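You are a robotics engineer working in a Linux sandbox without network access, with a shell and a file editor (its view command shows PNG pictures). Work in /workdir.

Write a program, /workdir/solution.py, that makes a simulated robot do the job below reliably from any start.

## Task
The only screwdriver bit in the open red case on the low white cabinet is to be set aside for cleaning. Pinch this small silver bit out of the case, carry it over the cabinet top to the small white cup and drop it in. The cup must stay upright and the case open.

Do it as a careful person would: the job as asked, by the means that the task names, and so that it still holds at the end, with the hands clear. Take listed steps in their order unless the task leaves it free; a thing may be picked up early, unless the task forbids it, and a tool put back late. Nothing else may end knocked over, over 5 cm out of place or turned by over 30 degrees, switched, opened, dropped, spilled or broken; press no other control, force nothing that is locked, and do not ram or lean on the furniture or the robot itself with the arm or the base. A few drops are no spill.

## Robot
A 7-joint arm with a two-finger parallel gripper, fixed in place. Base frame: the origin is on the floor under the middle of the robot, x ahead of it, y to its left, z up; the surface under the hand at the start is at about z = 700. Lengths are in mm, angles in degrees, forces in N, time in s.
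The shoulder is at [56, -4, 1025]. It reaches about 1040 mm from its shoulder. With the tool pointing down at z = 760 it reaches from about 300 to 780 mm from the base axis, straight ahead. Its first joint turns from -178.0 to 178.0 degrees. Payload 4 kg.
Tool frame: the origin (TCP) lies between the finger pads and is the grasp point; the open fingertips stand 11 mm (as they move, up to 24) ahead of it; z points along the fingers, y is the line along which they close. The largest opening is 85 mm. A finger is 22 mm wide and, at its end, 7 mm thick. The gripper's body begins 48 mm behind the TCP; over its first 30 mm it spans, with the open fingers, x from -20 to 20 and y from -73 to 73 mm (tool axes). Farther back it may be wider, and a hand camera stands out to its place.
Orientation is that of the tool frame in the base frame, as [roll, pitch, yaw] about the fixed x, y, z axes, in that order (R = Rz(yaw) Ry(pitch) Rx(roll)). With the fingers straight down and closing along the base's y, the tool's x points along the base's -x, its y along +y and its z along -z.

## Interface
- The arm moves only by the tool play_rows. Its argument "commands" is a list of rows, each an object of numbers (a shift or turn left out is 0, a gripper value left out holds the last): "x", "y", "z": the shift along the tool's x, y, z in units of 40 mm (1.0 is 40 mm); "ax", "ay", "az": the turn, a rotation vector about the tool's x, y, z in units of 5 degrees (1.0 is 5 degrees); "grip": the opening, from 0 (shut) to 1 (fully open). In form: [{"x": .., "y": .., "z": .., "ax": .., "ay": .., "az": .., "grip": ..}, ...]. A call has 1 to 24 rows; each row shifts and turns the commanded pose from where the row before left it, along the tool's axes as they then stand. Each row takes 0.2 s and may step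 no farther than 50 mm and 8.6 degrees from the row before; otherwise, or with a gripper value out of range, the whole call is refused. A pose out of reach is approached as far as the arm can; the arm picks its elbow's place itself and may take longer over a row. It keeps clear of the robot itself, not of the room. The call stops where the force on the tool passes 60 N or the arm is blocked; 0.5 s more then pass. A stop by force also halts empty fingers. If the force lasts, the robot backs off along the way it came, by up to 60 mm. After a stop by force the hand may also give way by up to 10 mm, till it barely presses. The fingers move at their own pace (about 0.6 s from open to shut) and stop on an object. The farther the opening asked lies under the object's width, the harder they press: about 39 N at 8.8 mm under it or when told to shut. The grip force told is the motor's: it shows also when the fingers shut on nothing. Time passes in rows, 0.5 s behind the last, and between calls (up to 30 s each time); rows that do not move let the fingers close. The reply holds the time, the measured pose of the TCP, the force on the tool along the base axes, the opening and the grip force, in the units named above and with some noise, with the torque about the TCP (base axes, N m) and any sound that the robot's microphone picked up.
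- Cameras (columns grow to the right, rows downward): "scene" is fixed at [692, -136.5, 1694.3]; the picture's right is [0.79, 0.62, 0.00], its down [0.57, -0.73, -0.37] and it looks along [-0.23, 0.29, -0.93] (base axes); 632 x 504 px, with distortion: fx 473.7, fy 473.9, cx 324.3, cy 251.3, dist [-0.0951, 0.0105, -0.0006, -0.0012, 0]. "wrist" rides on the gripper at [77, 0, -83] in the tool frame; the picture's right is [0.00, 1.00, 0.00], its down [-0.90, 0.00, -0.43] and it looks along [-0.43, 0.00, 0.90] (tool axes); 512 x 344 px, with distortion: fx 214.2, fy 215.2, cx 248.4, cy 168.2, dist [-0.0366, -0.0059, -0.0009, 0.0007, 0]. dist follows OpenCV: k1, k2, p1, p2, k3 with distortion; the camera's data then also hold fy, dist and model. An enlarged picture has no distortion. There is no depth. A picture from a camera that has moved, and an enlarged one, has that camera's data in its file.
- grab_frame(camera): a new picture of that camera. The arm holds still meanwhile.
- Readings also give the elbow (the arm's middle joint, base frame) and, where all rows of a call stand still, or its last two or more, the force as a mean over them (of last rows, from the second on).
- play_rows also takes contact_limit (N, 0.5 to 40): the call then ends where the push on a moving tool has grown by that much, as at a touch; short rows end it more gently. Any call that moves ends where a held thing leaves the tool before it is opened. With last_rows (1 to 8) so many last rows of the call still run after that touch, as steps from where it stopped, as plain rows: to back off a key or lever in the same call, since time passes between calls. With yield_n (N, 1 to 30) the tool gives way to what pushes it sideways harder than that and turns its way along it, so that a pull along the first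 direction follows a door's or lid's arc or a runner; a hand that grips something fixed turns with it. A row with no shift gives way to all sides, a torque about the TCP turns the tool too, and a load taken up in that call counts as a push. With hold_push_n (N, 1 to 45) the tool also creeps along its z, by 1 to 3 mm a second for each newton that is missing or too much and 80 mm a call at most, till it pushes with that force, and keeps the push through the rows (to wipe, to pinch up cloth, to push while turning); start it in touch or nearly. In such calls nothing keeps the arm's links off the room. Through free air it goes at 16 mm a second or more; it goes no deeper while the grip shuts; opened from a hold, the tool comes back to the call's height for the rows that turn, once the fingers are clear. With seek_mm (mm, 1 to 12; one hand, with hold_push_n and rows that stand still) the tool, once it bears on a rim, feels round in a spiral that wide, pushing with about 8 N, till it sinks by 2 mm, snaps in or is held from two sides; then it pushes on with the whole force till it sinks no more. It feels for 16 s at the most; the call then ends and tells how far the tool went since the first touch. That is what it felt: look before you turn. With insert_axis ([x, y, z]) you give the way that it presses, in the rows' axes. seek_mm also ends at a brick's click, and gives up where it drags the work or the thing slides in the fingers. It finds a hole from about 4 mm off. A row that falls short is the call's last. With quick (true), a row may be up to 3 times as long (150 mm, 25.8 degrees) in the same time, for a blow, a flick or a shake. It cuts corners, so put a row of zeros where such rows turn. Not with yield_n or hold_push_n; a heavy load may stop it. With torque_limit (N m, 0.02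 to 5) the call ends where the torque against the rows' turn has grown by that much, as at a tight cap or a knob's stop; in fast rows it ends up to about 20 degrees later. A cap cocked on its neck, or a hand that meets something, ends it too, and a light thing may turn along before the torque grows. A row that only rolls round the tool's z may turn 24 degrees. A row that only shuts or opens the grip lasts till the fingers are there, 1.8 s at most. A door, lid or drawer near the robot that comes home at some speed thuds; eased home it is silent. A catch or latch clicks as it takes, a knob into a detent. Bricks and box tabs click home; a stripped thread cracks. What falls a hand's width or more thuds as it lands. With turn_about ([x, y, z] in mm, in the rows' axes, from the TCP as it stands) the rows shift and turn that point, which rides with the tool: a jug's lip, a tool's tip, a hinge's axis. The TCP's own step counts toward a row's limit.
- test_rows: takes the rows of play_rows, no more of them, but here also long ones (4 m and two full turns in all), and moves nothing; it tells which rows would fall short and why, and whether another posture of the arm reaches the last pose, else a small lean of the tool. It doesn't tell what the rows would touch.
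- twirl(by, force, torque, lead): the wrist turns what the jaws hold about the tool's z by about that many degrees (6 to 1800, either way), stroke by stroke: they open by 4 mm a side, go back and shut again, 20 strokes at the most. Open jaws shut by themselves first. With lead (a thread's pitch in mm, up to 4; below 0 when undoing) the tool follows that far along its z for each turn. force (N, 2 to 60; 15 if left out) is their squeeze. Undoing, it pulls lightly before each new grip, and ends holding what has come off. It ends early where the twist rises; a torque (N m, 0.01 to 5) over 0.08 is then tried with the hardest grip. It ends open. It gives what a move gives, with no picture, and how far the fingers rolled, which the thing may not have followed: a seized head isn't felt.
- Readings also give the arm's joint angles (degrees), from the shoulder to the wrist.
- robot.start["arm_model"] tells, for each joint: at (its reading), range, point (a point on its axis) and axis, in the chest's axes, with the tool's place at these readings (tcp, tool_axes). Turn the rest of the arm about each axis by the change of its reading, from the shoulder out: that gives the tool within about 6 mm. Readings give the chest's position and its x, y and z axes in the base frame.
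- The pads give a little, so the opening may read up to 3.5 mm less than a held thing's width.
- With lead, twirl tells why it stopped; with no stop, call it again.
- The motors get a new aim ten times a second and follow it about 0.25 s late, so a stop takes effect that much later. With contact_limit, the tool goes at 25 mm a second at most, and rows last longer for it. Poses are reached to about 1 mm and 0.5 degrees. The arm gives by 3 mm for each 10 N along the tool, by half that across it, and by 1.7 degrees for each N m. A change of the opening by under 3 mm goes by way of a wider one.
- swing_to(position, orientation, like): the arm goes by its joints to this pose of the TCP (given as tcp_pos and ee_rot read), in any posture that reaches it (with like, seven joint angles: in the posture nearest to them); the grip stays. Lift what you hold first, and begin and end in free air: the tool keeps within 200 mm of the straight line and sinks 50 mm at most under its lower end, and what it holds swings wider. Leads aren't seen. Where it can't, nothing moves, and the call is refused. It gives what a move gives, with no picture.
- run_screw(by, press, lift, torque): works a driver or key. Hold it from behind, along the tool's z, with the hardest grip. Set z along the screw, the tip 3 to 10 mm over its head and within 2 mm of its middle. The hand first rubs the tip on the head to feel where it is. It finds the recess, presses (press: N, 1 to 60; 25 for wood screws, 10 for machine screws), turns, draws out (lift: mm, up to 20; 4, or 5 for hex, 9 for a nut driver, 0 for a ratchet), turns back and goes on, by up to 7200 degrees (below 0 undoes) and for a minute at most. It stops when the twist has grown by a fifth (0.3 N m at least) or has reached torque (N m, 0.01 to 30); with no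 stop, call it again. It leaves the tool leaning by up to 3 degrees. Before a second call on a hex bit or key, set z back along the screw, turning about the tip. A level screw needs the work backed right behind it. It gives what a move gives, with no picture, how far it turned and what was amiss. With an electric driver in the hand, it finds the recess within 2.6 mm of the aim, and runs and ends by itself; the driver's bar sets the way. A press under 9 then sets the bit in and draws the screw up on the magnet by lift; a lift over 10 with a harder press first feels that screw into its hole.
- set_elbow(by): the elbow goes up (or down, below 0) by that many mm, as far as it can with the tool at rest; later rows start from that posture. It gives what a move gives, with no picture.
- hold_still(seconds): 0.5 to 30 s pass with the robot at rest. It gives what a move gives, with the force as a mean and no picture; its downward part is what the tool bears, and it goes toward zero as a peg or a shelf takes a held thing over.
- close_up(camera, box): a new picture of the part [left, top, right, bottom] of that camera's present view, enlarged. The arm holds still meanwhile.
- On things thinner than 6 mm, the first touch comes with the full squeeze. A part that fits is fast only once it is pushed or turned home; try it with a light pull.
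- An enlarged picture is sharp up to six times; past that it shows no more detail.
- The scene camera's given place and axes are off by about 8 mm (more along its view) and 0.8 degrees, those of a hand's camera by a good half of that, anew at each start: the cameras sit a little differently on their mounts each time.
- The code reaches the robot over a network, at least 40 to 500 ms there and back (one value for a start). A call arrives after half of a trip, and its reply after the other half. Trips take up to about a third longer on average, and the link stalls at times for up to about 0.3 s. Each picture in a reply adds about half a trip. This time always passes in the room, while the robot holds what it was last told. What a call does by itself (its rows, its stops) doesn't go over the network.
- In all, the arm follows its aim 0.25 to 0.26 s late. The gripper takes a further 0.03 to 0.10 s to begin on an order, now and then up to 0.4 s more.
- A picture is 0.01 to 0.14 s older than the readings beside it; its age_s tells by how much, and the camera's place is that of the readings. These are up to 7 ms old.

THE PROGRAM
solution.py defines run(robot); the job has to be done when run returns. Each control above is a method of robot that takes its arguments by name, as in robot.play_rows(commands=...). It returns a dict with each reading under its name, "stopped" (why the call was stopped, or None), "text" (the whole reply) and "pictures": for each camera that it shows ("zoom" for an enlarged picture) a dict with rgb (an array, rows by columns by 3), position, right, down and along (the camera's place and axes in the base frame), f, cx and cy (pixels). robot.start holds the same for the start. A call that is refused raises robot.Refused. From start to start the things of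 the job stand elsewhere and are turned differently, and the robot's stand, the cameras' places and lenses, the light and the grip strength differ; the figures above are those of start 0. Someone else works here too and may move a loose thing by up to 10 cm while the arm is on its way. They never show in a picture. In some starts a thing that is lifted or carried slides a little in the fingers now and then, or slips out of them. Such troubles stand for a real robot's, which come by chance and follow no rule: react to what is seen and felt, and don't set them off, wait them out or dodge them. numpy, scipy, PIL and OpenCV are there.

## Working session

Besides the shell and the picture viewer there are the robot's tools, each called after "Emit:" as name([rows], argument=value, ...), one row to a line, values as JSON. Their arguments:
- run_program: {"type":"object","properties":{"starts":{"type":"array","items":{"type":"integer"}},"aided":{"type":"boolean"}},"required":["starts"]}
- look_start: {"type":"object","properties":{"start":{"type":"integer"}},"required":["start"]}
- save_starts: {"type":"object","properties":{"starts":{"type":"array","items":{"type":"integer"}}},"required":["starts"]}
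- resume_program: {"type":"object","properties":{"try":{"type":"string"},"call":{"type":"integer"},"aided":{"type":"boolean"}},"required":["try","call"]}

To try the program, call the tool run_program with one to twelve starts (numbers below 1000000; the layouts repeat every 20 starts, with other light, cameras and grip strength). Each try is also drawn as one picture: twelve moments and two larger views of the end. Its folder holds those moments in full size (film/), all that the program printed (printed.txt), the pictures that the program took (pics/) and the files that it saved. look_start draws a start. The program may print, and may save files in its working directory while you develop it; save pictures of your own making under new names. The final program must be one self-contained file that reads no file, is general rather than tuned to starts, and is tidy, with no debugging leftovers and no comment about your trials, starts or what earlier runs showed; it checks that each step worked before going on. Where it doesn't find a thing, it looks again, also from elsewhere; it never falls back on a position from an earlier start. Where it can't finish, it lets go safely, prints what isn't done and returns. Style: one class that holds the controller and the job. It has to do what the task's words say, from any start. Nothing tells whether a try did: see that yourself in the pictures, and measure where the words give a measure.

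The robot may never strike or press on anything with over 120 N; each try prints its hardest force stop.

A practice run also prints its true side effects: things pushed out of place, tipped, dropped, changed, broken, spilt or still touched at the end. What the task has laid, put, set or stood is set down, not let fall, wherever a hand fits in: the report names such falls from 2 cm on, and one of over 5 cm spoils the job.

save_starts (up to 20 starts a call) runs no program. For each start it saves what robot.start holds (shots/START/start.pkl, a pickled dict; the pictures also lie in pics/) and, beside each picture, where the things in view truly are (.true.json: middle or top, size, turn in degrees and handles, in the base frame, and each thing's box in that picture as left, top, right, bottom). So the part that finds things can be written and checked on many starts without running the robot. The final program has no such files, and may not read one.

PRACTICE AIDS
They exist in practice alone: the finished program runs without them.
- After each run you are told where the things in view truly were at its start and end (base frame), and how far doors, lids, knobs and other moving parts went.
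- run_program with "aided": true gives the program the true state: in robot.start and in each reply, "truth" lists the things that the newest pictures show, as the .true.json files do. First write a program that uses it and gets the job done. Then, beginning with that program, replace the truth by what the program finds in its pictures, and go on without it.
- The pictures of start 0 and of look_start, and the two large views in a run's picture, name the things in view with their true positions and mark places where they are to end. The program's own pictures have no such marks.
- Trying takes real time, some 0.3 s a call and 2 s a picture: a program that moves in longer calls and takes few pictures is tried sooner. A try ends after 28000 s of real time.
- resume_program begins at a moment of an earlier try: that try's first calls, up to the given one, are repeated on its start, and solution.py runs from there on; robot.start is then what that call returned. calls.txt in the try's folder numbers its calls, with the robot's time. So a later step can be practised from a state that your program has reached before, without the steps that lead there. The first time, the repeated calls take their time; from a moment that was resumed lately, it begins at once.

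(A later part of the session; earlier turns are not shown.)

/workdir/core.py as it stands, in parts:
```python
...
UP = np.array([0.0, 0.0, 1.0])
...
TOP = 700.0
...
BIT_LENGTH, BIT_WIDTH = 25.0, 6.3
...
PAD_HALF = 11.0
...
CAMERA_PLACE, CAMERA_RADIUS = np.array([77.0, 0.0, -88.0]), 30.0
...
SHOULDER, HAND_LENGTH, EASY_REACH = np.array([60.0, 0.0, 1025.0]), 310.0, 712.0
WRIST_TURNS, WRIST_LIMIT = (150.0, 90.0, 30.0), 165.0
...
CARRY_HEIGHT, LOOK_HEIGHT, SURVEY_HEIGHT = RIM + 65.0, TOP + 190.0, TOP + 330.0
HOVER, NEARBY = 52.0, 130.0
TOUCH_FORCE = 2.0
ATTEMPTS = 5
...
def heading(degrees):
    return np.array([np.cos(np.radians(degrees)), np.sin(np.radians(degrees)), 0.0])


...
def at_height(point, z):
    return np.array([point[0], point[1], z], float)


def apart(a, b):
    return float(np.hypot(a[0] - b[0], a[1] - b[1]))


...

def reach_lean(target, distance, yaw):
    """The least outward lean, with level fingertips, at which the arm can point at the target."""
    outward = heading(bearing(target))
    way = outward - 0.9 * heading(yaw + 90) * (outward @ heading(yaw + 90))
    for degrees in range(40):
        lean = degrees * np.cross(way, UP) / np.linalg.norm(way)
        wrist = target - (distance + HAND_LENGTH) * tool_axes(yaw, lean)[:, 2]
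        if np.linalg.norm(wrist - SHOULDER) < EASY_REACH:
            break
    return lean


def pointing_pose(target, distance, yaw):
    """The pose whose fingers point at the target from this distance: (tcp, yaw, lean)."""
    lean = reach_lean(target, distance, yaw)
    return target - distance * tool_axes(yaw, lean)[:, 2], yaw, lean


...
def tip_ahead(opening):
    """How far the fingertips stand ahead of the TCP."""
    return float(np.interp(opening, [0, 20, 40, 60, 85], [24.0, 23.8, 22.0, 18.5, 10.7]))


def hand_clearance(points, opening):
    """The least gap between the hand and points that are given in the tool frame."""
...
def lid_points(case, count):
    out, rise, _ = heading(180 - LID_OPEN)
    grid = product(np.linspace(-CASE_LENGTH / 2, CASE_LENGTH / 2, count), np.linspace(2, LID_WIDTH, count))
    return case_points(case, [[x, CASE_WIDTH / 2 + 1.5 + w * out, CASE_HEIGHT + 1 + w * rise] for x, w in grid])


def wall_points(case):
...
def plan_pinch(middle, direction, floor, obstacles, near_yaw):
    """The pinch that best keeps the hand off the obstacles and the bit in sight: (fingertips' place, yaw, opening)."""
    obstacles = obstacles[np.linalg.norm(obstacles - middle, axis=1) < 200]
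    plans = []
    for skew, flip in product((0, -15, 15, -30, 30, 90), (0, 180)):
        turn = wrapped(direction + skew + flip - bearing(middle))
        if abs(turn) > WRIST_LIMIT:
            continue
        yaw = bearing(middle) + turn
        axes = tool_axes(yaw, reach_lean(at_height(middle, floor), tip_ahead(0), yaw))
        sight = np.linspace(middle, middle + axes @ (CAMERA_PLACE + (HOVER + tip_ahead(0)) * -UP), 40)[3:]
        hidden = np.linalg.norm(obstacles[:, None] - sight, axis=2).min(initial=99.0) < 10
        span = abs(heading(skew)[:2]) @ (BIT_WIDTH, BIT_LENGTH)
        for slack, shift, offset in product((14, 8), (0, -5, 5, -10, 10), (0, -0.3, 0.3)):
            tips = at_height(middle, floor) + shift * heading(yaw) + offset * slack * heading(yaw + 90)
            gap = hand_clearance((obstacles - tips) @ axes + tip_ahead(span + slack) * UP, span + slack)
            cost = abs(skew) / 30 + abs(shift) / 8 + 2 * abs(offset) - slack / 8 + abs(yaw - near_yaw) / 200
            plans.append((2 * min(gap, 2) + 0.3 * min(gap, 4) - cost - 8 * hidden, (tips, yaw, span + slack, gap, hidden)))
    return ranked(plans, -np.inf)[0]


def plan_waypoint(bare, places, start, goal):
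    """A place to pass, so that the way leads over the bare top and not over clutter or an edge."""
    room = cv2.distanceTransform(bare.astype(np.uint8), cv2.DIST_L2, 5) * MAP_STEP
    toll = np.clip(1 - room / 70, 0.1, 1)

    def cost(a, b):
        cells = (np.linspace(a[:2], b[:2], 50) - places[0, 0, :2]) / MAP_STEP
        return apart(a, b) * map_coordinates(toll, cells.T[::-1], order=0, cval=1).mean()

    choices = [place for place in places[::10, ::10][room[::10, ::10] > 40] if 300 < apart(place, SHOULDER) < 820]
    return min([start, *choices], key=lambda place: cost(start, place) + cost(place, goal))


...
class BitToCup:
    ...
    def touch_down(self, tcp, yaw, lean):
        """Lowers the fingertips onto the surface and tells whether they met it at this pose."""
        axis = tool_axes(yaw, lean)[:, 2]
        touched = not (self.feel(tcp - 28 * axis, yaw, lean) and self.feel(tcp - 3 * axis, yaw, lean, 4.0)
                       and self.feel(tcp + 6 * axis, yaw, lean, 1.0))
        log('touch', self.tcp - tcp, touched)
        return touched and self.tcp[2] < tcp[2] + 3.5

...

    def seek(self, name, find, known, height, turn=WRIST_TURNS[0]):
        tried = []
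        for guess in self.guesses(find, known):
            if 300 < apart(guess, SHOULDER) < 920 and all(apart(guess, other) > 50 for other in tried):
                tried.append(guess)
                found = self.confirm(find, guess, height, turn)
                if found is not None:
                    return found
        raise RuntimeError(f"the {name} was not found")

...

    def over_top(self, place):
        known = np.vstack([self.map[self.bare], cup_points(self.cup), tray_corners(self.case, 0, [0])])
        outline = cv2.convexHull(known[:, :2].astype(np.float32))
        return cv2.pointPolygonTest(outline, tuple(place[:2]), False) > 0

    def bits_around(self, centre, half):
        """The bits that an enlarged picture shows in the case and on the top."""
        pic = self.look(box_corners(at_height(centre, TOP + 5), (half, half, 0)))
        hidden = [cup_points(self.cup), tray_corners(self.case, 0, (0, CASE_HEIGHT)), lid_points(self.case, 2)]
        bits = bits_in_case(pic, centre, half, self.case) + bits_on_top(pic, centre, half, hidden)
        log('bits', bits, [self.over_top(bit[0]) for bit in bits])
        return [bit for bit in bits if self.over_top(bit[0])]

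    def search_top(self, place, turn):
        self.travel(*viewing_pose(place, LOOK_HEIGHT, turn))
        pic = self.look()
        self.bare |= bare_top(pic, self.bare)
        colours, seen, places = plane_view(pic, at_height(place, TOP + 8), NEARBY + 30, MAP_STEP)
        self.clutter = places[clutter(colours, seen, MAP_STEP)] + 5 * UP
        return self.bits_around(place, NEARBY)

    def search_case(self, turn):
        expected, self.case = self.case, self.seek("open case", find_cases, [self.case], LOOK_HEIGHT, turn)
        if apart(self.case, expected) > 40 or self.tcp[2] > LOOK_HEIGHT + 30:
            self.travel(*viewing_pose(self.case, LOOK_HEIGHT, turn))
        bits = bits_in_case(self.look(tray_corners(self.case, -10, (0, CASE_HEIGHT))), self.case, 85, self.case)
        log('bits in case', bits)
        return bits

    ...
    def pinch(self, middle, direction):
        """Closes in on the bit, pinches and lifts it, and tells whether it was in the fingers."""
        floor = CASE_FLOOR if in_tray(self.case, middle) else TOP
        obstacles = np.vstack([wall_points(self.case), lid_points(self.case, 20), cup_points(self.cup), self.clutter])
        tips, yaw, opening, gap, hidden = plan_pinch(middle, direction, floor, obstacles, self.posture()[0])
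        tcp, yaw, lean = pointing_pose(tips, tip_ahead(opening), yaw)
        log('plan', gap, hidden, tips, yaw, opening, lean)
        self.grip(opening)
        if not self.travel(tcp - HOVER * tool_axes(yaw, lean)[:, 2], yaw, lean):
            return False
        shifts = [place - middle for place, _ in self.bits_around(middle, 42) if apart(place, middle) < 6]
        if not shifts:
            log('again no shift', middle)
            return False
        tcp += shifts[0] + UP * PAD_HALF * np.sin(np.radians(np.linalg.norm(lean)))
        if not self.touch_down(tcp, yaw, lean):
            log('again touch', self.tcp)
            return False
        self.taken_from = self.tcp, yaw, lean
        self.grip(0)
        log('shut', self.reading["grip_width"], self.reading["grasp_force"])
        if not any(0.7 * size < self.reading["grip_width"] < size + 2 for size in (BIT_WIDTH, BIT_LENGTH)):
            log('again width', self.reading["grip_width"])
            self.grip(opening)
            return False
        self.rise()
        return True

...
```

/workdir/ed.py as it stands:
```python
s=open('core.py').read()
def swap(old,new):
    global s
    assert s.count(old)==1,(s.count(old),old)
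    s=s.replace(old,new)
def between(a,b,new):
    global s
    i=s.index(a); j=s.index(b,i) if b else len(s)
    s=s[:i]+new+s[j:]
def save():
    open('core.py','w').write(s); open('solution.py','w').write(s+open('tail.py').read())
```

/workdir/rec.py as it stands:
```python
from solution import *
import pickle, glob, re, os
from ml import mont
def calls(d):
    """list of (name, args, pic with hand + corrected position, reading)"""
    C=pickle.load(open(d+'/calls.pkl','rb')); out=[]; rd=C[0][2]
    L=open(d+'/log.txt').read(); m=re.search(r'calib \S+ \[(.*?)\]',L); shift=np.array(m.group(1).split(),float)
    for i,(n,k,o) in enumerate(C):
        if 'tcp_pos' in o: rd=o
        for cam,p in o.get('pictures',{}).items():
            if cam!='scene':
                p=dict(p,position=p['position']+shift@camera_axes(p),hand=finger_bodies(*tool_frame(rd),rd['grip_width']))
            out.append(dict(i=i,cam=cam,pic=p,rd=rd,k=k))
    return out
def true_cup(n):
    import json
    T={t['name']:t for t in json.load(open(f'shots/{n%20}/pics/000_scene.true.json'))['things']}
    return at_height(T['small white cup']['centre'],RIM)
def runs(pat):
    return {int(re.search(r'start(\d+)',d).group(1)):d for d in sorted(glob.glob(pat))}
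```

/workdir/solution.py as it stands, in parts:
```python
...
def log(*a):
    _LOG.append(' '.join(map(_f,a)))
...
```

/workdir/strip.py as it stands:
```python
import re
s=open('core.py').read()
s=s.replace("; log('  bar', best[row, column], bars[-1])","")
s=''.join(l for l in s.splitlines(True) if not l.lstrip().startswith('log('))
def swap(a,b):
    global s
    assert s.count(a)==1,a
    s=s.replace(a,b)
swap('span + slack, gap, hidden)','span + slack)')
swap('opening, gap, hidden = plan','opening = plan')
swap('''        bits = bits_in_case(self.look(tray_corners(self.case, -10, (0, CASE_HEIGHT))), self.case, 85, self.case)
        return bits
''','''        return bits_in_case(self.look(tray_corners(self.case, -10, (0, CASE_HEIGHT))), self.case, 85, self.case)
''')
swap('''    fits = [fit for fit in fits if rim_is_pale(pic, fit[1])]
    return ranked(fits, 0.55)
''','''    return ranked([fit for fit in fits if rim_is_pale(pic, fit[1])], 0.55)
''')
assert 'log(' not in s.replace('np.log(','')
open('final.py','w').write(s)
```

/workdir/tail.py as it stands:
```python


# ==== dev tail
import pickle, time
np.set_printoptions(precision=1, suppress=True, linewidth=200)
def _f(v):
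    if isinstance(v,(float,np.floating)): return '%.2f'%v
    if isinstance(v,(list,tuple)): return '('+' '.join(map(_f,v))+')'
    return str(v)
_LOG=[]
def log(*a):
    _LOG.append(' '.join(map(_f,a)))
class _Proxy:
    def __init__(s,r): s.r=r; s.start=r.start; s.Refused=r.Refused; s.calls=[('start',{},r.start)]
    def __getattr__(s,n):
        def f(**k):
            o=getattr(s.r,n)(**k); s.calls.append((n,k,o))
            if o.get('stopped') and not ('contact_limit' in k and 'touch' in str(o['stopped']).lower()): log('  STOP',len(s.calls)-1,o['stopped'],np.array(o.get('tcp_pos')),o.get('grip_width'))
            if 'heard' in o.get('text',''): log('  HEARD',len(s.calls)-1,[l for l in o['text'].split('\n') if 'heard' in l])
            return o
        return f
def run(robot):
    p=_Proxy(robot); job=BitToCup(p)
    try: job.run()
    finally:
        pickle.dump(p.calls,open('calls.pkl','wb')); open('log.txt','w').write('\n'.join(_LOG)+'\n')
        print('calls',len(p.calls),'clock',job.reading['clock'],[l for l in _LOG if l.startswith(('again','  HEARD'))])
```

```bash
cd /workdir && cat > e6.py <<'E'
from ed import *
swap('''if not any(0.7 * size < self.reading["grip_width"] < size + 2 for size in (BIT_WIDTH, BIT_LENGTH)):''','''if all(abs(self.reading["grip_width"] - size) > 2 for size in (BIT_WIDTH, BIT_LENGTH)):''')
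swap('''middle + axes @ (CAMERA_PLACE + (HOVER + tip_ahead(0)) * -UP), 40)''','''middle + axes @ (CAMERA_PLACE - (HOVER + tip_ahead(0)) * UP), 40)''')
swap('''HOVER, NEARBY = 52.0, 130.0
''','''HOVER = 52.0  # how far before a pinch the hand stops for a last look
NEARBY = 130.0  # how far from its expected place a thing is looked for
''')
swap('''    def over_top(self, place):
''','''    def over_top(self, place):
        """Whether the place lies within the outline of all that is known to be on the top."""
''')
swap('''    def search_top(self, place, turn):
''','''    def search_top(self, place, turn):
        """Looks down at a place, notes the bare top and the clutter there, and gives the bits around it."""
''')
swap('''    def search_case(self, turn):
''','''    def search_case(self, turn):
        """Finds the case anew and gives the bits in it."""
''')
swap('''    def seek(self, name, find, known, height, turn=WRIST_TURNS[0]):
''','''    def seek(self, name, find, known, height, turn=WRIST_TURNS[0]):
        """The first guess that a look from close above confirms."""
''')
save()
E
python3 e6.py && python3 - <<'E'
import pickle,numpy as np
for n in range(20):
    s=pickle.load(open(f'shots/{n}/start.pkl','rb'))
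    print(n,[v for k,v in s.items() if 'chest' in k and 'pos' in k],s['tcp_pos'],end=' | ')
E
(cat core.py tail.py h_slip.py; cat <<'E'
SLIPS=lambda rng:[rng.uniform(330,400)]
_plan=plan_pinch
def plan_pinch(middle,direction,floor,obstacles,near_yaw):
    global product
    old=product
    if floor==TOP: product=lambda *a,**k: old((90,),a[1]) if a and isinstance(a[0],tuple) and a[0]==(0,-15,15,-30,30,90) else old(*a,**k)
    try: return _plan(middle,direction,floor,obstacles,near_yaw)
    finally: product=old
E
) > solution.py
```

```text
0 [[0.2, -0.0, 1025.1]] [459.9, 5.1, 1038.0] | 1 [[-0.1, 0.1, 1024.9]] [359.6, -286.1, 1082.3] | 2 [[0.1, -0.0, 1024.6]] [463.7, -283.5, 1030.6] | 3 [[-0.0, -0.1, 1024.8]] [363.3, 286.4, 1045.1] | 4 [[-0.0, -0.1, 1024.7]] [441.7, 250.2, 1082.5] | 5 [[0.1, -0.0, 1024.7]] [296.9, 351.4, 1009.1] | 6 [[-0.2, 0.1, 1025.0]] [444.3, -18.5, 1097.4] | 7 [[0.0, 0.1, 1024.8]] [251.7, 338.2, 1052.3] | 8 [[-0.1, 0.1, 1024.6]] [472.2, -269.4, 1061.4] | 9 [[0.2, 0.0, 1024.8]] [470.8, 161.3, 1061.4] | 10 [[0.0, 0.2, 1024.9]] [303.9, 344.9, 1093.9] | 11 [[0.0, -0.0, 1024.8]] [518.9, -161.0, 991.3] | 12 [[-0.1, -0.0, 1024.9]] [452.3, -83.6, 1065.2] | 13 [[-0.0, 0.1, 1024.9]] [440.2, -318.8, 1053.0] | 14 [[0.1, 0.2, 1024.8]] [442.7, -134.8, 1061.5] | 15 [[-0.2, 0.0, 1024.7]] [513.4, 178.7, 1004.2] | 16 [[-0.0, 0.1, 1025.0]] [424.6, -175.8, 1085.9] | 17 [[-0.1, 0.1, 1024.9]] [473.0, -48.9, 1010.2] | 18 [[-0.0, 0.0, 1024.6]] [477.5, -259.5, 1052.4] | 19 [[-0.0, -0.0, 1024.9]] [450.3, 93.2, 1035.6] | 
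```

Emit:
run_program(starts=[224,227,235,236,237,238], aided=true)

```text
start 224: the program ran to its end; ended at 220 s after 118 calls; force stops 0; side effects: none; picture: runs/015_start224/film.png
truly, at the start (base frame, mm): driver bit middle [739.0, -37.0, 707.0], turned -124.0 degrees; small white cup middle [517.0, 472.0, 739.0], turned 109.0 degrees; power brick middle [382.0, 117.0, 715.0], turned -135.0 degrees; coiled cable middle [606.0, 6.0, 708.0]; drive cable middle [507.0, -117.0, 608.0]
truly, at the end (base frame, mm): driver bit middle [824.0, 225.0, 703.0], turned -74.0 degrees; small white cup middle [517.0, 472.0, 739.0], turned 109.0 degrees; bit case lid middle [808.0, -46.0, 752.0], turned to 120.0 degrees (shut 0.0, open 120.0); bit case middle [768.0, -6.0, 710.0], turned -135.0 degrees; coiled cable middle [606.0, 6.0, 708.0]; power brick middle [382.0, 117.0, 715.0], turned -135.0 degrees
truly, parts that move: bit case lid turns from 0 (shut) to 120 (open) degrees: 120 at the start, 120 to 120 on the way, 120 at the end
SLIP at [770.  252.7 840.3]
Not done: the bit is not known to be in the cup (no bit was found that the fingers could reach).
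calls 119 clock 220.0 ['again carry [770.  252.7 840.3]', 'TRUTH driver bit [779. 210. 703.] -76.00 0', 'again width 19.20', 'TRUTH driver bit [783. 211. 703.] -76.00 0', 'again width 0.00', 'TRUTH driver bit [808. 220. 703.] -72.00 0', 'again touch [798.7 225.8 728.2]', 'again width 0.10', 'again width 0.10', 'TRUTH driver bit [824. 225. 703.] -74.00 0']

start 227: the program ran to its end; ended at 113 s after 52 calls; force stops 0; side effects: none; picture: runs/015_start227/film.png
truly, at the start (base frame, mm): driver bit middle [774.0, -1.0, 707.0], turned -124.0 degrees; small white cup middle [531.0, 374.0, 739.0], turned 40.0 degrees; power brick middle [417.0, 152.0, 715.0], turned -135.0 degrees; coiled cable middle [642.0, 41.0, 708.0]
truly, at the end (base frame, mm): driver bit middle [525.0, 364.0, 711.0], turned -144.0 degrees; small white cup middle [531.0, 374.0, 739.0], turned 40.0 degrees; power brick middle [417.0, 152.0, 715.0], turned -135.0 degrees; coiled cable middle [642.0, 41.0, 708.0]
truly, parts that move: bit case lid turns from 0 (shut) to 120 (open) degrees: 120 at the start, 120 to 120 on the way, 120 at the end
SLIP at [701.6 264.1 845.5]
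Done: the bit lies in the cup.
calls 53 clock 112.7 ['again carry [701.6 264.1 845.5]', 'TRUTH driver bit [759. 213. 703.] -15.00 90', 'TRUTH driver bit [525. 364. 711.] -144.00 0']

start 235: the program ran to its end; ended at 102 s after 52 calls; force stops 0; side effects: none; picture: runs/015_start235/film.png
truly, at the start (base frame, mm): driver bit middle [739.0, -37.0, 707.0], turned -124.0 degrees; small white cup middle [612.0, 497.0, 739.0], turned 163.0 degrees; coiled cable middle [606.0, 6.0, 708.0]; power brick middle [382.0, 117.0, 715.0], turned -135.0 degrees; drive cable middle [507.0, -117.0, 608.0]
truly, at the end (base frame, mm): driver bit middle [604.0, 496.0, 711.0], turned 134.0 degrees; small white cup middle [612.0, 497.0, 739.0], turned 163.0 degrees
truly, parts that move: bit case lid turns from 0 (shut) to 120 (open) degrees: 120 at the start, 120 to 120 on the way, 120 at the end
SLIP at [723.3 237.2 842.7]
Done: the bit lies in the cup.
calls 53 clock 102.2 ['again carry [723.3 237.2 842.7]', 'TRUTH driver bit [748. 198. 703.] -100.00 0', 'TRUTH driver bit [604. 496. 711.] 134.00 180']

start 236: the program ran to its end; ended at 102 s after 51 calls; force stops 0; side effects: none; picture: runs/015_start236/film.png
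truly, at the start (base frame, mm): driver bit middle [739.0, -37.0, 707.0], turned -124.0 degrees; small white cup middle [698.0, 434.0, 739.0], turned 92.0 degrees; coiled cable middle [606.0, 6.0, 708.0]; bit case lid middle [807.0, -46.0, 752.0], turned to 120.0 degrees (shut 0.0, open 120.0); power brick middle [382.0, 117.0, 715.0], turned -135.0 degrees; bit case middle [768.0, -7.0, 710.0], turned -135.0 degrees; drive cable middle [507.0, -117.0, 608.0]; thin lead middle [443.0, -56.0, 582.0]
truly, at the end (base frame, mm): driver bit middle [691.0, 434.0, 711.0], turned 174.0 degrees; small white cup middle [698.0, 434.0, 739.0], turned 92.0 degrees
truly, parts that move: bit case lid turns from 0 (shut) to 120 (open) degrees: 120 at the start, 120 to 120 on the way, 120 at the end
SLIP at [772.6 281.6 842.4]
Done: the bit lies in the cup.
calls 52 clock 101.4 ['again carry [772.6 281.6 842.4]', 'TRUTH driver bit [763. 237. 703.] -51.00 90', 'TRUTH driver bit [691. 434. 711.] 174.00 0']

start 237: the program ran to its end; ended at 212 s after 114 calls; force stops 0; side effects: none; picture: runs/015_start237/film.png
truly, at the start (base frame, mm): driver bit middle [774.0, -72.0, 707.0], turned -124.0 degrees; small white cup middle [597.0, 424.0, 739.0], turned -143.0 degrees; coiled cable middle [642.0, -29.0, 708.0]; power brick middle [417.0, 81.0, 715.0], turned -135.0 degrees; drive cable middle [542.0, -152.0, 608.0]; bit case lid middle [843.0, -81.0, 752.0], turned to 120.0 degrees (shut 0.0, open 120.0)
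truly, at the end (base frame, mm): driver bit middle [602.0, 423.0, 711.0], turned 90.0 degrees; small white cup middle [597.0, 424.0, 739.0], turned -143.0 degrees
truly, parts that move: bit case lid turns from 0 (shut) to 120 (open) degrees: 120 at the start, 120 to 120 on the way, 120 at the end
SLIP at [815.9 212.9 845.1]
Done: the bit lies in the cup.
calls 115 clock 212.2 ['again carry [815.9 212.9 845.1]', 'TRUTH driver bit [809. 164. 703.] 33.00 90', 'again width 17.90', 'TRUTH driver bit [804. 166. 703.] -12.00 90', 'again width 17.70', 'again width 18.00', 'TRUTH driver bit [795. 169. 703.] -11.00 90', 'TRUTH driver bit [602. 423. 711.] 90.00 90']

start 238: the program ran to its end; ended at 315 s after 135 calls; force stops 0; side effects: none; picture: runs/015_start238/film.png
truly, at the start (base frame, mm): driver bit middle [774.0, -1.0, 707.0], turned -124.0 degrees; small white cup middle [623.0, 414.0, 739.0], turned -118.0 degrees; power brick middle [417.0, 152.0, 715.0], turned -135.0 degrees; coiled cable middle [642.0, 41.0, 708.0]
truly, at the end (base frame, mm): driver bit middle [821.0, 248.0, 703.0], turned -59.0 degrees; small white cup middle [623.0, 414.0, 739.0], turned -118.0 degrees; bit case middle [804.0, 30.0, 710.0], turned -135.0 degrees; coiled cable middle [642.0, 41.0, 708.0]; bit case lid middle [844.0, -10.0, 752.0], turned to 120.0 degrees (shut 0.0, open 120.0); power brick middle [417.0, 152.0, 715.0], turned -135.0 degrees
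truly, parts that move: bit case lid turns from 0 (shut) to 120 (open) degrees: 120 at the start, 120 to 120 on the way, 120 at the end
SLIP at [820.  279.5 843.8]
Not done: the bit is not known to be in the cup (no bit was found that the fingers could reach).
calls 136 clock 315.2 ['again carry [820.  279.5 843.8]', 'TRUTH driver bit [821. 248. 703.] -59.00 180', 'again touch [805.3 262.2 729.7]', 'again no shift [821.5 248.8 704. ]', 'again no shift [1023.   336.2  704. ]', 'again touch [906.3 255.5 798.4]', 'again no shift [973.5 342.4 704. ]', 'again no shift [821.7 246.3 704. ]', 'again touch [805.1 263.1 729.3]', 'again touch [806.4 261.  729.8]', 'again no shift [819.6 245.7 704. ]']
```

```bash
cd /workdir && grep -hE "^(shut|plan|again)" runs/015_*/log.txt | cut -c1-140
```

```text
plan 2.77 False [737.8 -29.5 704. ] 147.35 20.30 [-0. -0.  0.]
shut 6.30 22.70
again carry [770.  252.7 840.3]
plan 71.18 False [775.3 213.7 700. ] 99.41 39.00 [ 7.9 -4.3  0. ]
shut 19.20 24.50
again width 19.20
plan 99.00 False [782.8 213.9 700. ] 104.53 39.00 [ 4.4 -6.7  0. ]
shut 0.00 18.80
again width 0.00
plan 98.01 False [809.4 220.3 700. ] 109.04 39.00 [ -1.4 -13.9   0. ]
again touch [798.7 225.8 728.2]
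plan 99.00 False [806.7 224.6 700. ] 123.74 39.00 [-14.8 -18.9   0. ]
shut 0.10 19.50
again width 0.10
plan 99.00 False [800.8 224.3 700. ] 107.19 39.00 [  2.6 -10.7   0. ]
shut 0.10 19.10
again width 0.10
plan 2.86 False [773.3   3.7 704. ] 147.27 20.30 [-0.5 -0.9  0. ]
shut 6.10 25.10
again carry [701.6 264.1 845.5]
plan 47.61 False [758.  214.4 700. ] 83.16 39.00 [ 5.7 -2.   0. ]
shut 25.20 25.30
plan 3.57 False [739.1 -30.6 704. ] 147.09 20.30 [-0. -0.  0.]
shut 5.70 41.70
again carry [723.3 237.2 842.7]
plan 82.78 False [746.9 200.2 700. ] 75.08 39.00 [ 0.9 -0.4  0. ]
shut 25.20 43.80
plan 3.81 False [737.  -31.1 704. ] 147.14 20.30 [-0. -0.  0.]
shut 6.10 23.80
again carry [772.6 281.6 842.4]
plan 96.15 False [761.8 238.2 700. ] 77.97 39.00 [ 8.4 -3.3  0. ]
shut 25.10 24.80
plan 3.21 False [772.8 -68.2 704. ] 146.93 20.30 [-0.5 -0.9  0. ]
shut 6.00 38.30
again carry [815.9 212.9 845.1]
plan 63.15 False [808.2 163.4 700. ] 81.43 39.00 [16.5 -7.1  0. ]
shut 17.90 39.60
again width 17.90
plan 98.07 False [804.4 166.3 700. ] 80.03 39.00 [15.6 -6.8  0. ]
shut 17.70 39.80
again width 17.70
plan 70.50 False [801.4 167.8 700. ] 80.52 39.00 [14.7 -6.3  0. ]
shut 18.00 39.30
again width 18.00
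plan 76.57 False [793.9 169.4 700. ] 77.93 39.00 [11.9 -5.3  0. ]
shut 24.90 39.80
plan 3.39 False [773.3   4.2 704. ] 146.63 20.30 [-0.5 -0.9  0. ]
shut 6.20 34.00
again carry [820.  279.5 843.8]
plan 99.00 False [819.9 249.7 700. ] 120.80 39.00 [-18.4 -26.2   0. ]
again touch [805.3 262.2 729.7]
plan 99.00 False [821.5 248.8 700. ] 123.04 39.00 [-20.2 -27.4   0. ]
again no shift [821.5 248.8 704. ]
plan 2.91 True [1024.7  326.3  700. ] 100.06 39.00 [ 35.8 -15.4   0. ]
again no shift [1023.   336.2  704. ]
plan 25.46 False [1028.   284.4  700. ] 65.64 39.00 [ 33.4 -20.1   0. ]
again touch [906.3 255.5 798.4]
plan 19.62 False [973.5 342.4 700. ] 29.74 39.00 [ 18.8 -34.2   0. ]
again no shift [973.5 342.4 704. ]
plan 99.00 False [821.7 246.3 700. ] 121.67 39.00 [-19.4 -26.7   0. ]
again no shift [821.7 246.3 704. ]
plan 99.00 False [819.8 249.5 700. ] 122.04 39.00 [-19.3 -26.7   0. ]
again touch [805.1 263.1 729.3]
plan 99.00 False [819.2 251.8 700. ] 120.16 39.00 [-17.5 -25.6   0. ]
again touch [806.4 261.  729.8]
plan 83.84 False [819.6 245.7 700. ] 111.98 39.00 [ -4.4 -18.5   0. ]
again no shift [819.6 245.7 704. ]
```

```bash
cd /workdir && cp core.py core_v2.py && cat > e7.py <<'E'
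from ed import *
swap('''        for slack, shift, offset in product((14, 8), (0, -5, 5, -10, 10), (0, -0.3, 0.3)):
            tips = at_height(middle, floor) + shift * heading(yaw) + offset * slack * heading(yaw + 90)
            gap = hand_clearance((obstacles - tips) @ axes + tip_ahead(span + slack) * UP, span + slack)
            cost = abs(skew) / 30 + abs(shift) / 8 + 2 * abs(offset) - slack / 8 + abs(yaw - near_yaw) / 200
            plans.append((2 * min(gap, 2) + 0.3 * min(gap, 4) - cost - 8 * hidden, (tips, yaw, span + slack, gap, hidden)))
''','''        slopes = abs(axes[2, :2])
        low_corner_shift = np.clip(30 * axes[2, 0], -7, 7)
        turn_cost = abs(skew) / 30 + abs(yaw - near_yaw) / 200 + slopes @ (6, 40) + 8 * hidden
        for slack, shift, offset in product((14, 8), (0, -5, 5, -10, 10), (0, -0.3, 0.3)):
            opening = span + slack
            tips = (at_height(middle, floor + slopes @ (PAD_HALF, opening / 2 + 7))
                    + shift * heading(yaw) + offset * slack * heading(yaw + 90))
            gap = hand_clearance((obstacles - tips) @ axes + tip_ahead(opening) * UP, opening)
            cost = turn_cost + abs(shift - low_corner_shift) / 8 + 2 * abs(offset) - slack / 8
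            plans.append((2 * min(gap, 2) + 0.3 * min(gap, 4) - cost, (tips, yaw, opening, gap, hidden)))
''')
swap('''"""The pinch that best keeps the hand off the obstacles and the bit in sight: (fingertips' place, yaw, opening)."""''',
'''"""The best pinch: (fingertips' place, yaw, opening).

    It keeps the hand off the obstacles, the bit in sight and the fingertips level.
    Where they must slope, it brings the pads' lower corners to the bit.
    """''')
swap('''        tcp += shifts[0] + UP * PAD_HALF * np.sin(np.radians(np.linalg.norm(lean)))
        if not self.touch_down(tcp, yaw, lean):''','''        if not self.touch_down(tcp + shifts[0], yaw, lean):''')
swap('''def reach_lean(''','''def within_reach(place):
    return 300 < apart(place, SHOULDER) < 900


def reach_lean(''')
swap('if 300 < apart(guess, SHOULDER) < 920 and','if within_reach(guess) and')
swap('return [bit for bit in bits if self.over_top(bit[0])]','return [bit for bit in bits if self.over_top(bit[0]) and within_reach(bit[0])]')
swap('''    toll = np.clip(1 - room / 70, 0.1, 1)
''','''    stretch = np.linalg.norm(places - at_height(SHOULDER, TOP), axis=2) - EASY_REACH
    toll = np.clip(np.maximum(1 - room / 70, stretch / 150), 0.1, 1)
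''')
swap('if 300 < apart(place, SHOULDER) < 820]','if within_reach(place)]')
swap('so that the way leads over the bare top and not over clutter or an edge.','so that the way leads over the bare top, away from clutter, edges and the end of reach.')
save()
E
python3 e7.py && sed -i "s/swap('span + slack, gap, hidden)','span + slack)')/swap('opening, gap, hidden)','opening)')/" strip.py && python3 t15.py 'runs/012_*' && cat > t18.py <<'E'
import solution as N, importlib.util, numpy as np
src=open('core_v2.py').read()+"\ndef log(*a): pass\n"; O=type(N)('o'); exec(src,O.__dict__)
np.set_printoptions(precision=1,suppress=True)
for bit,case in (((737,-35),(768,-6.5)),((772,1),(803,29)),((772,-70),(803,-42)),((807,-35),(839,-6))):
  for d in ((0,0),(1,1),(-1,-1)):
    c=np.array([case[0]+d[0],case[1]+d[1],315.]); m=np.array([*bit,709.])
    ob=np.vstack([N.wall_points(c),N.lid_points(c,20)])
    print(bit,d,[(p[0]-m,round(p[1]),round(p[2],1),round(p[3],1)) for p in (M.plan_pinch(m,-33.5,704.,ob,147) for M in (O,N))])
for r in ((780,210),(821,248)):
  for a in range(0,180,30):
    m=np.array([*r,704.]); p=N.plan_pinch(m,a,700.,np.zeros((0,3)),160); print(r,a,p[0]-m,round(p[1]),round(p[2]),N.pointing_pose(p[0],24,p[1])[2])
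E
python3 t18.py
```

```text
(737, -35) (0, 0) [(array([ 2.3,  3.5, -5. ]), 146, np.float64(20.3), np.float64(4.4)), (array([ 2.3,  3.5, -5. ]), 146, np.float64(20.3), np.float64(4.4))]
(737, -35) (1, 1) [(array([ 2.3,  3.5, -5. ]), 146, np.float64(20.3), np.float64(3.1)), (array([ 2.3,  3.5, -5. ]), 146, np.float64(20.3), np.float64(3.1))]
(737, -35) (-1, -1) [(array([ 2.3,  3.5, -5. ]), 146, np.float64(20.3), np.float64(5.1)), (array([ 2.3,  3.5, -5. ]), 146, np.float64(20.3), np.float64(5.1))]
(772, 1) (0, 0) [(array([ 2.3,  3.5, -5. ]), 146, np.float64(20.3), np.float64(4.1)), (array([ 2.3,  3.5, -4.8]), 146, np.float64(20.3), np.float64(4.1))]
(772, 1) (1, 1) [(array([ 2.3,  3.5, -5. ]), 146, np.float64(20.3), np.float64(3.4)), (array([ 2.3,  3.5, -4.8]), 146, np.float64(20.3), np.float64(3.5))]
(772, 1) (-1, -1) [(array([ 0.,  0., -5.]), 146, np.float64(20.3), np.float64(2.0)), (array([ 0. ,  0. , -4.8]), 146, np.float64(20.3), np.float64(2.0))]
(772, -70) (0, 0) [(array([ 2.3,  3.5, -5. ]), 146, np.float64(20.3), np.float64(4.1)), (array([ 2.3,  3.5, -4.8]), 146, np.float64(20.3), np.float64(4.1))]
(772, -70) (1, 1) [(array([ 2.3,  3.5, -5. ]), 146, np.float64(20.3), np.float64(3.4)), (array([ 2.3,  3.5, -4.8]), 146, np.float64(20.3), np.float64(3.5))]
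(772, -70) (-1, -1) [(array([ 0.,  0., -5.]), 146, np.float64(20.3), np.float64(2.0)), (array([ 0. ,  0. , -4.8]), 146, np.float64(20.3), np.float64(2.0))]
(807, -35) (0, 0) [(array([ 2.3,  3.5, -5. ]), 146, np.float64(20.3), np.float64(2.4)), (array([ 6.5,  0.7, -3.3]), 146, np.float64(20.3), np.float64(3.3))]
(807, -35) (1, 1) [(array([ 6.5,  0.7, -5. ]), 146, np.float64(20.3), np.float64(2.2)), (array([ 6.5,  0.7, -3.3]), 146, np.float64(20.3), np.float64(2.6))]
(807, -35) (-1, -1) [(array([ 2.3,  3.5, -5. ]), 146, np.float64(20.3), np.float64(3.8)), (array([ 6.5,  0.7, -3.3]), 146, np.float64(20.3), np.float64(4.7))]
(780, 210) 0 [ 5.   0.  -2.6] 180 20 [ 0.2 -8.   0. ]
(780, 210) 30 [ 4.3  2.5 -2.6] 30 20 [ 3.8 -7.   0. ]
(780, 210) 60 [ 2.5  4.3 -2. ] 60 20 [ 8.1 -5.8  0. ]
(780, 210) 90 [ 2.5  4.3 -1.9] 60 32 [ 8.1 -5.8  0. ]
(780, 210) 120 [ 4.3 -2.5 -1.9] 150 32 [-4.1 -9.1  0. ]
(780, 210) 150 [ 4.3 -2.5 -2. ] 150 20 [-4.1 -9.1  0. ]
(821, 248) 0 [ 5.   0.  -0.6] 180 20 [  0.6 -17.    0. ]
(821, 248) 30 [ 4.3  2.5 -0.9] 30 20 [  8.2 -14.9   0. ]
(821, 248) 60 [ 4.3  2.5 -0.8] 30 32 [  8.2 -14.9   0. ]
(821, 248) 90 [2.5 4.3 0.7] 60 32 [ 17.2 -12.1   0. ]
(821, 248) 120 [ 4.3 -2.5  1.3] 150 32 [ -9.2 -21.1   0. ]
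(821, 248) 150 [ 5.   0.  -0.6] 180 32 [  0.6 -17.    0. ]
```

View /workdir/v/a.png

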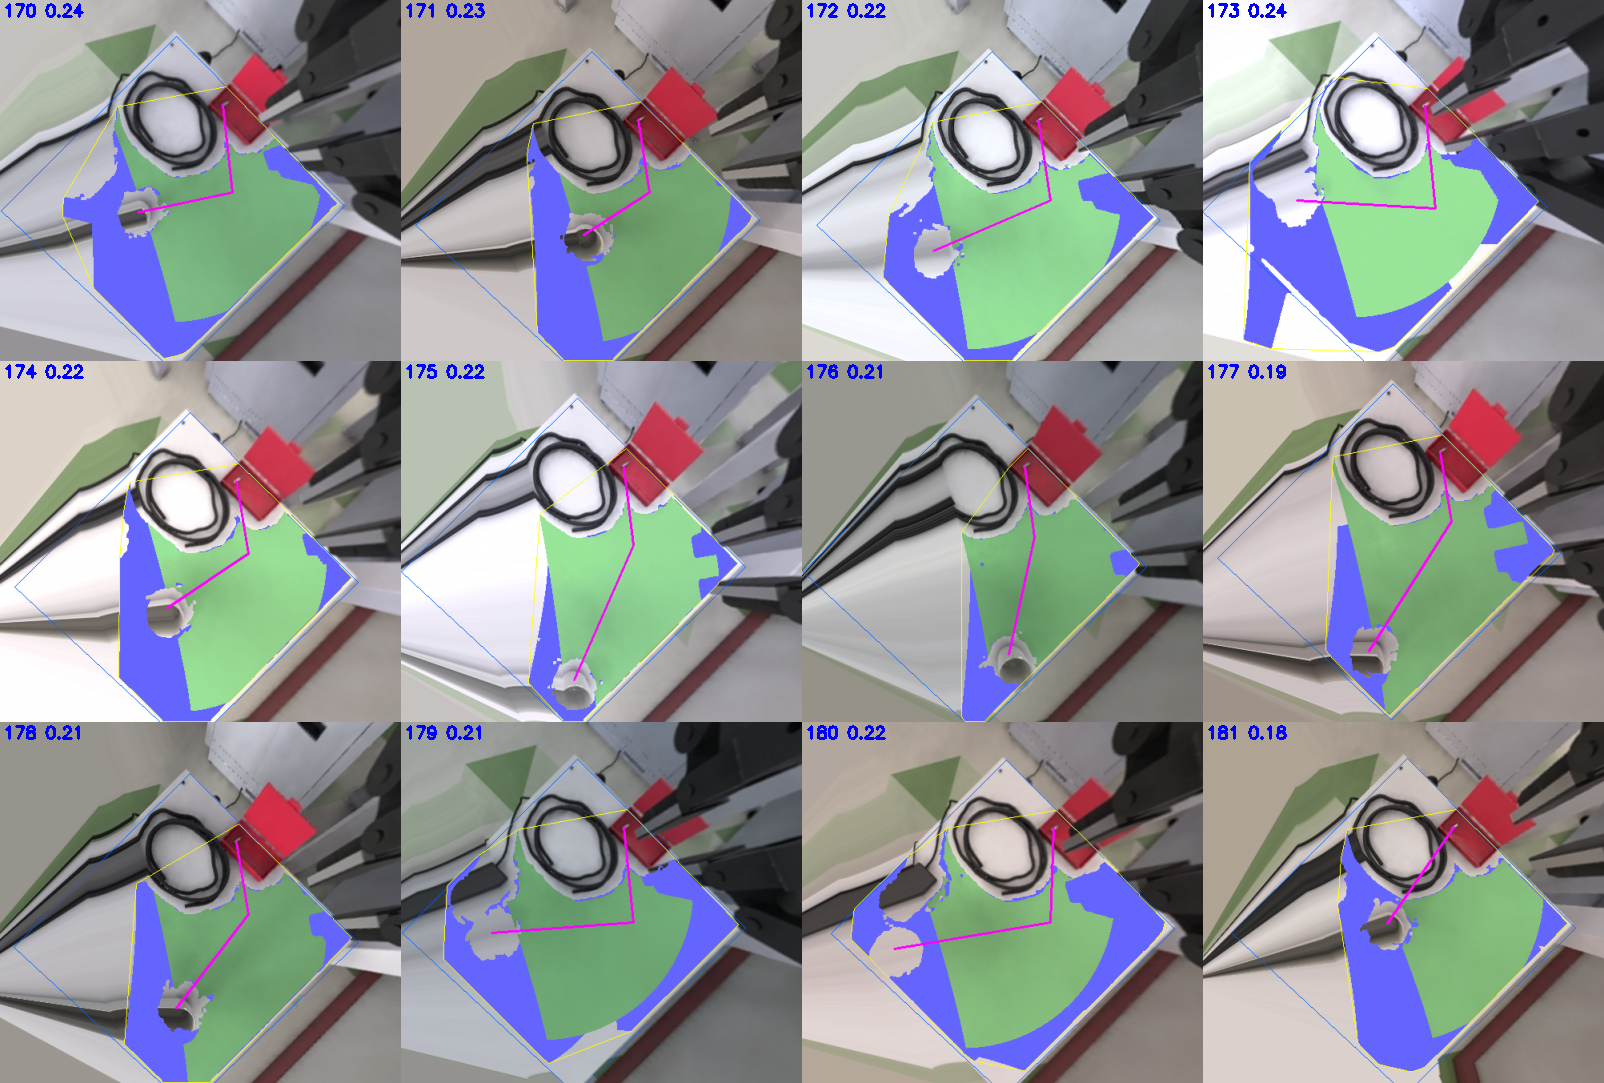

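```bash
cd /workdir && sed -i 's|stretch / 150|stretch / 350|' core.py && cat core.py tail.py > solution.py && python3 t15.py 'runs/012_*' && (cat core.py tail.py h_slip.py; echo "SLIPS=lambda rng:[rng.uniform(170,400),rng.uniform(0.1,0.8)]") > solution.py
```

```text
(no output)
```

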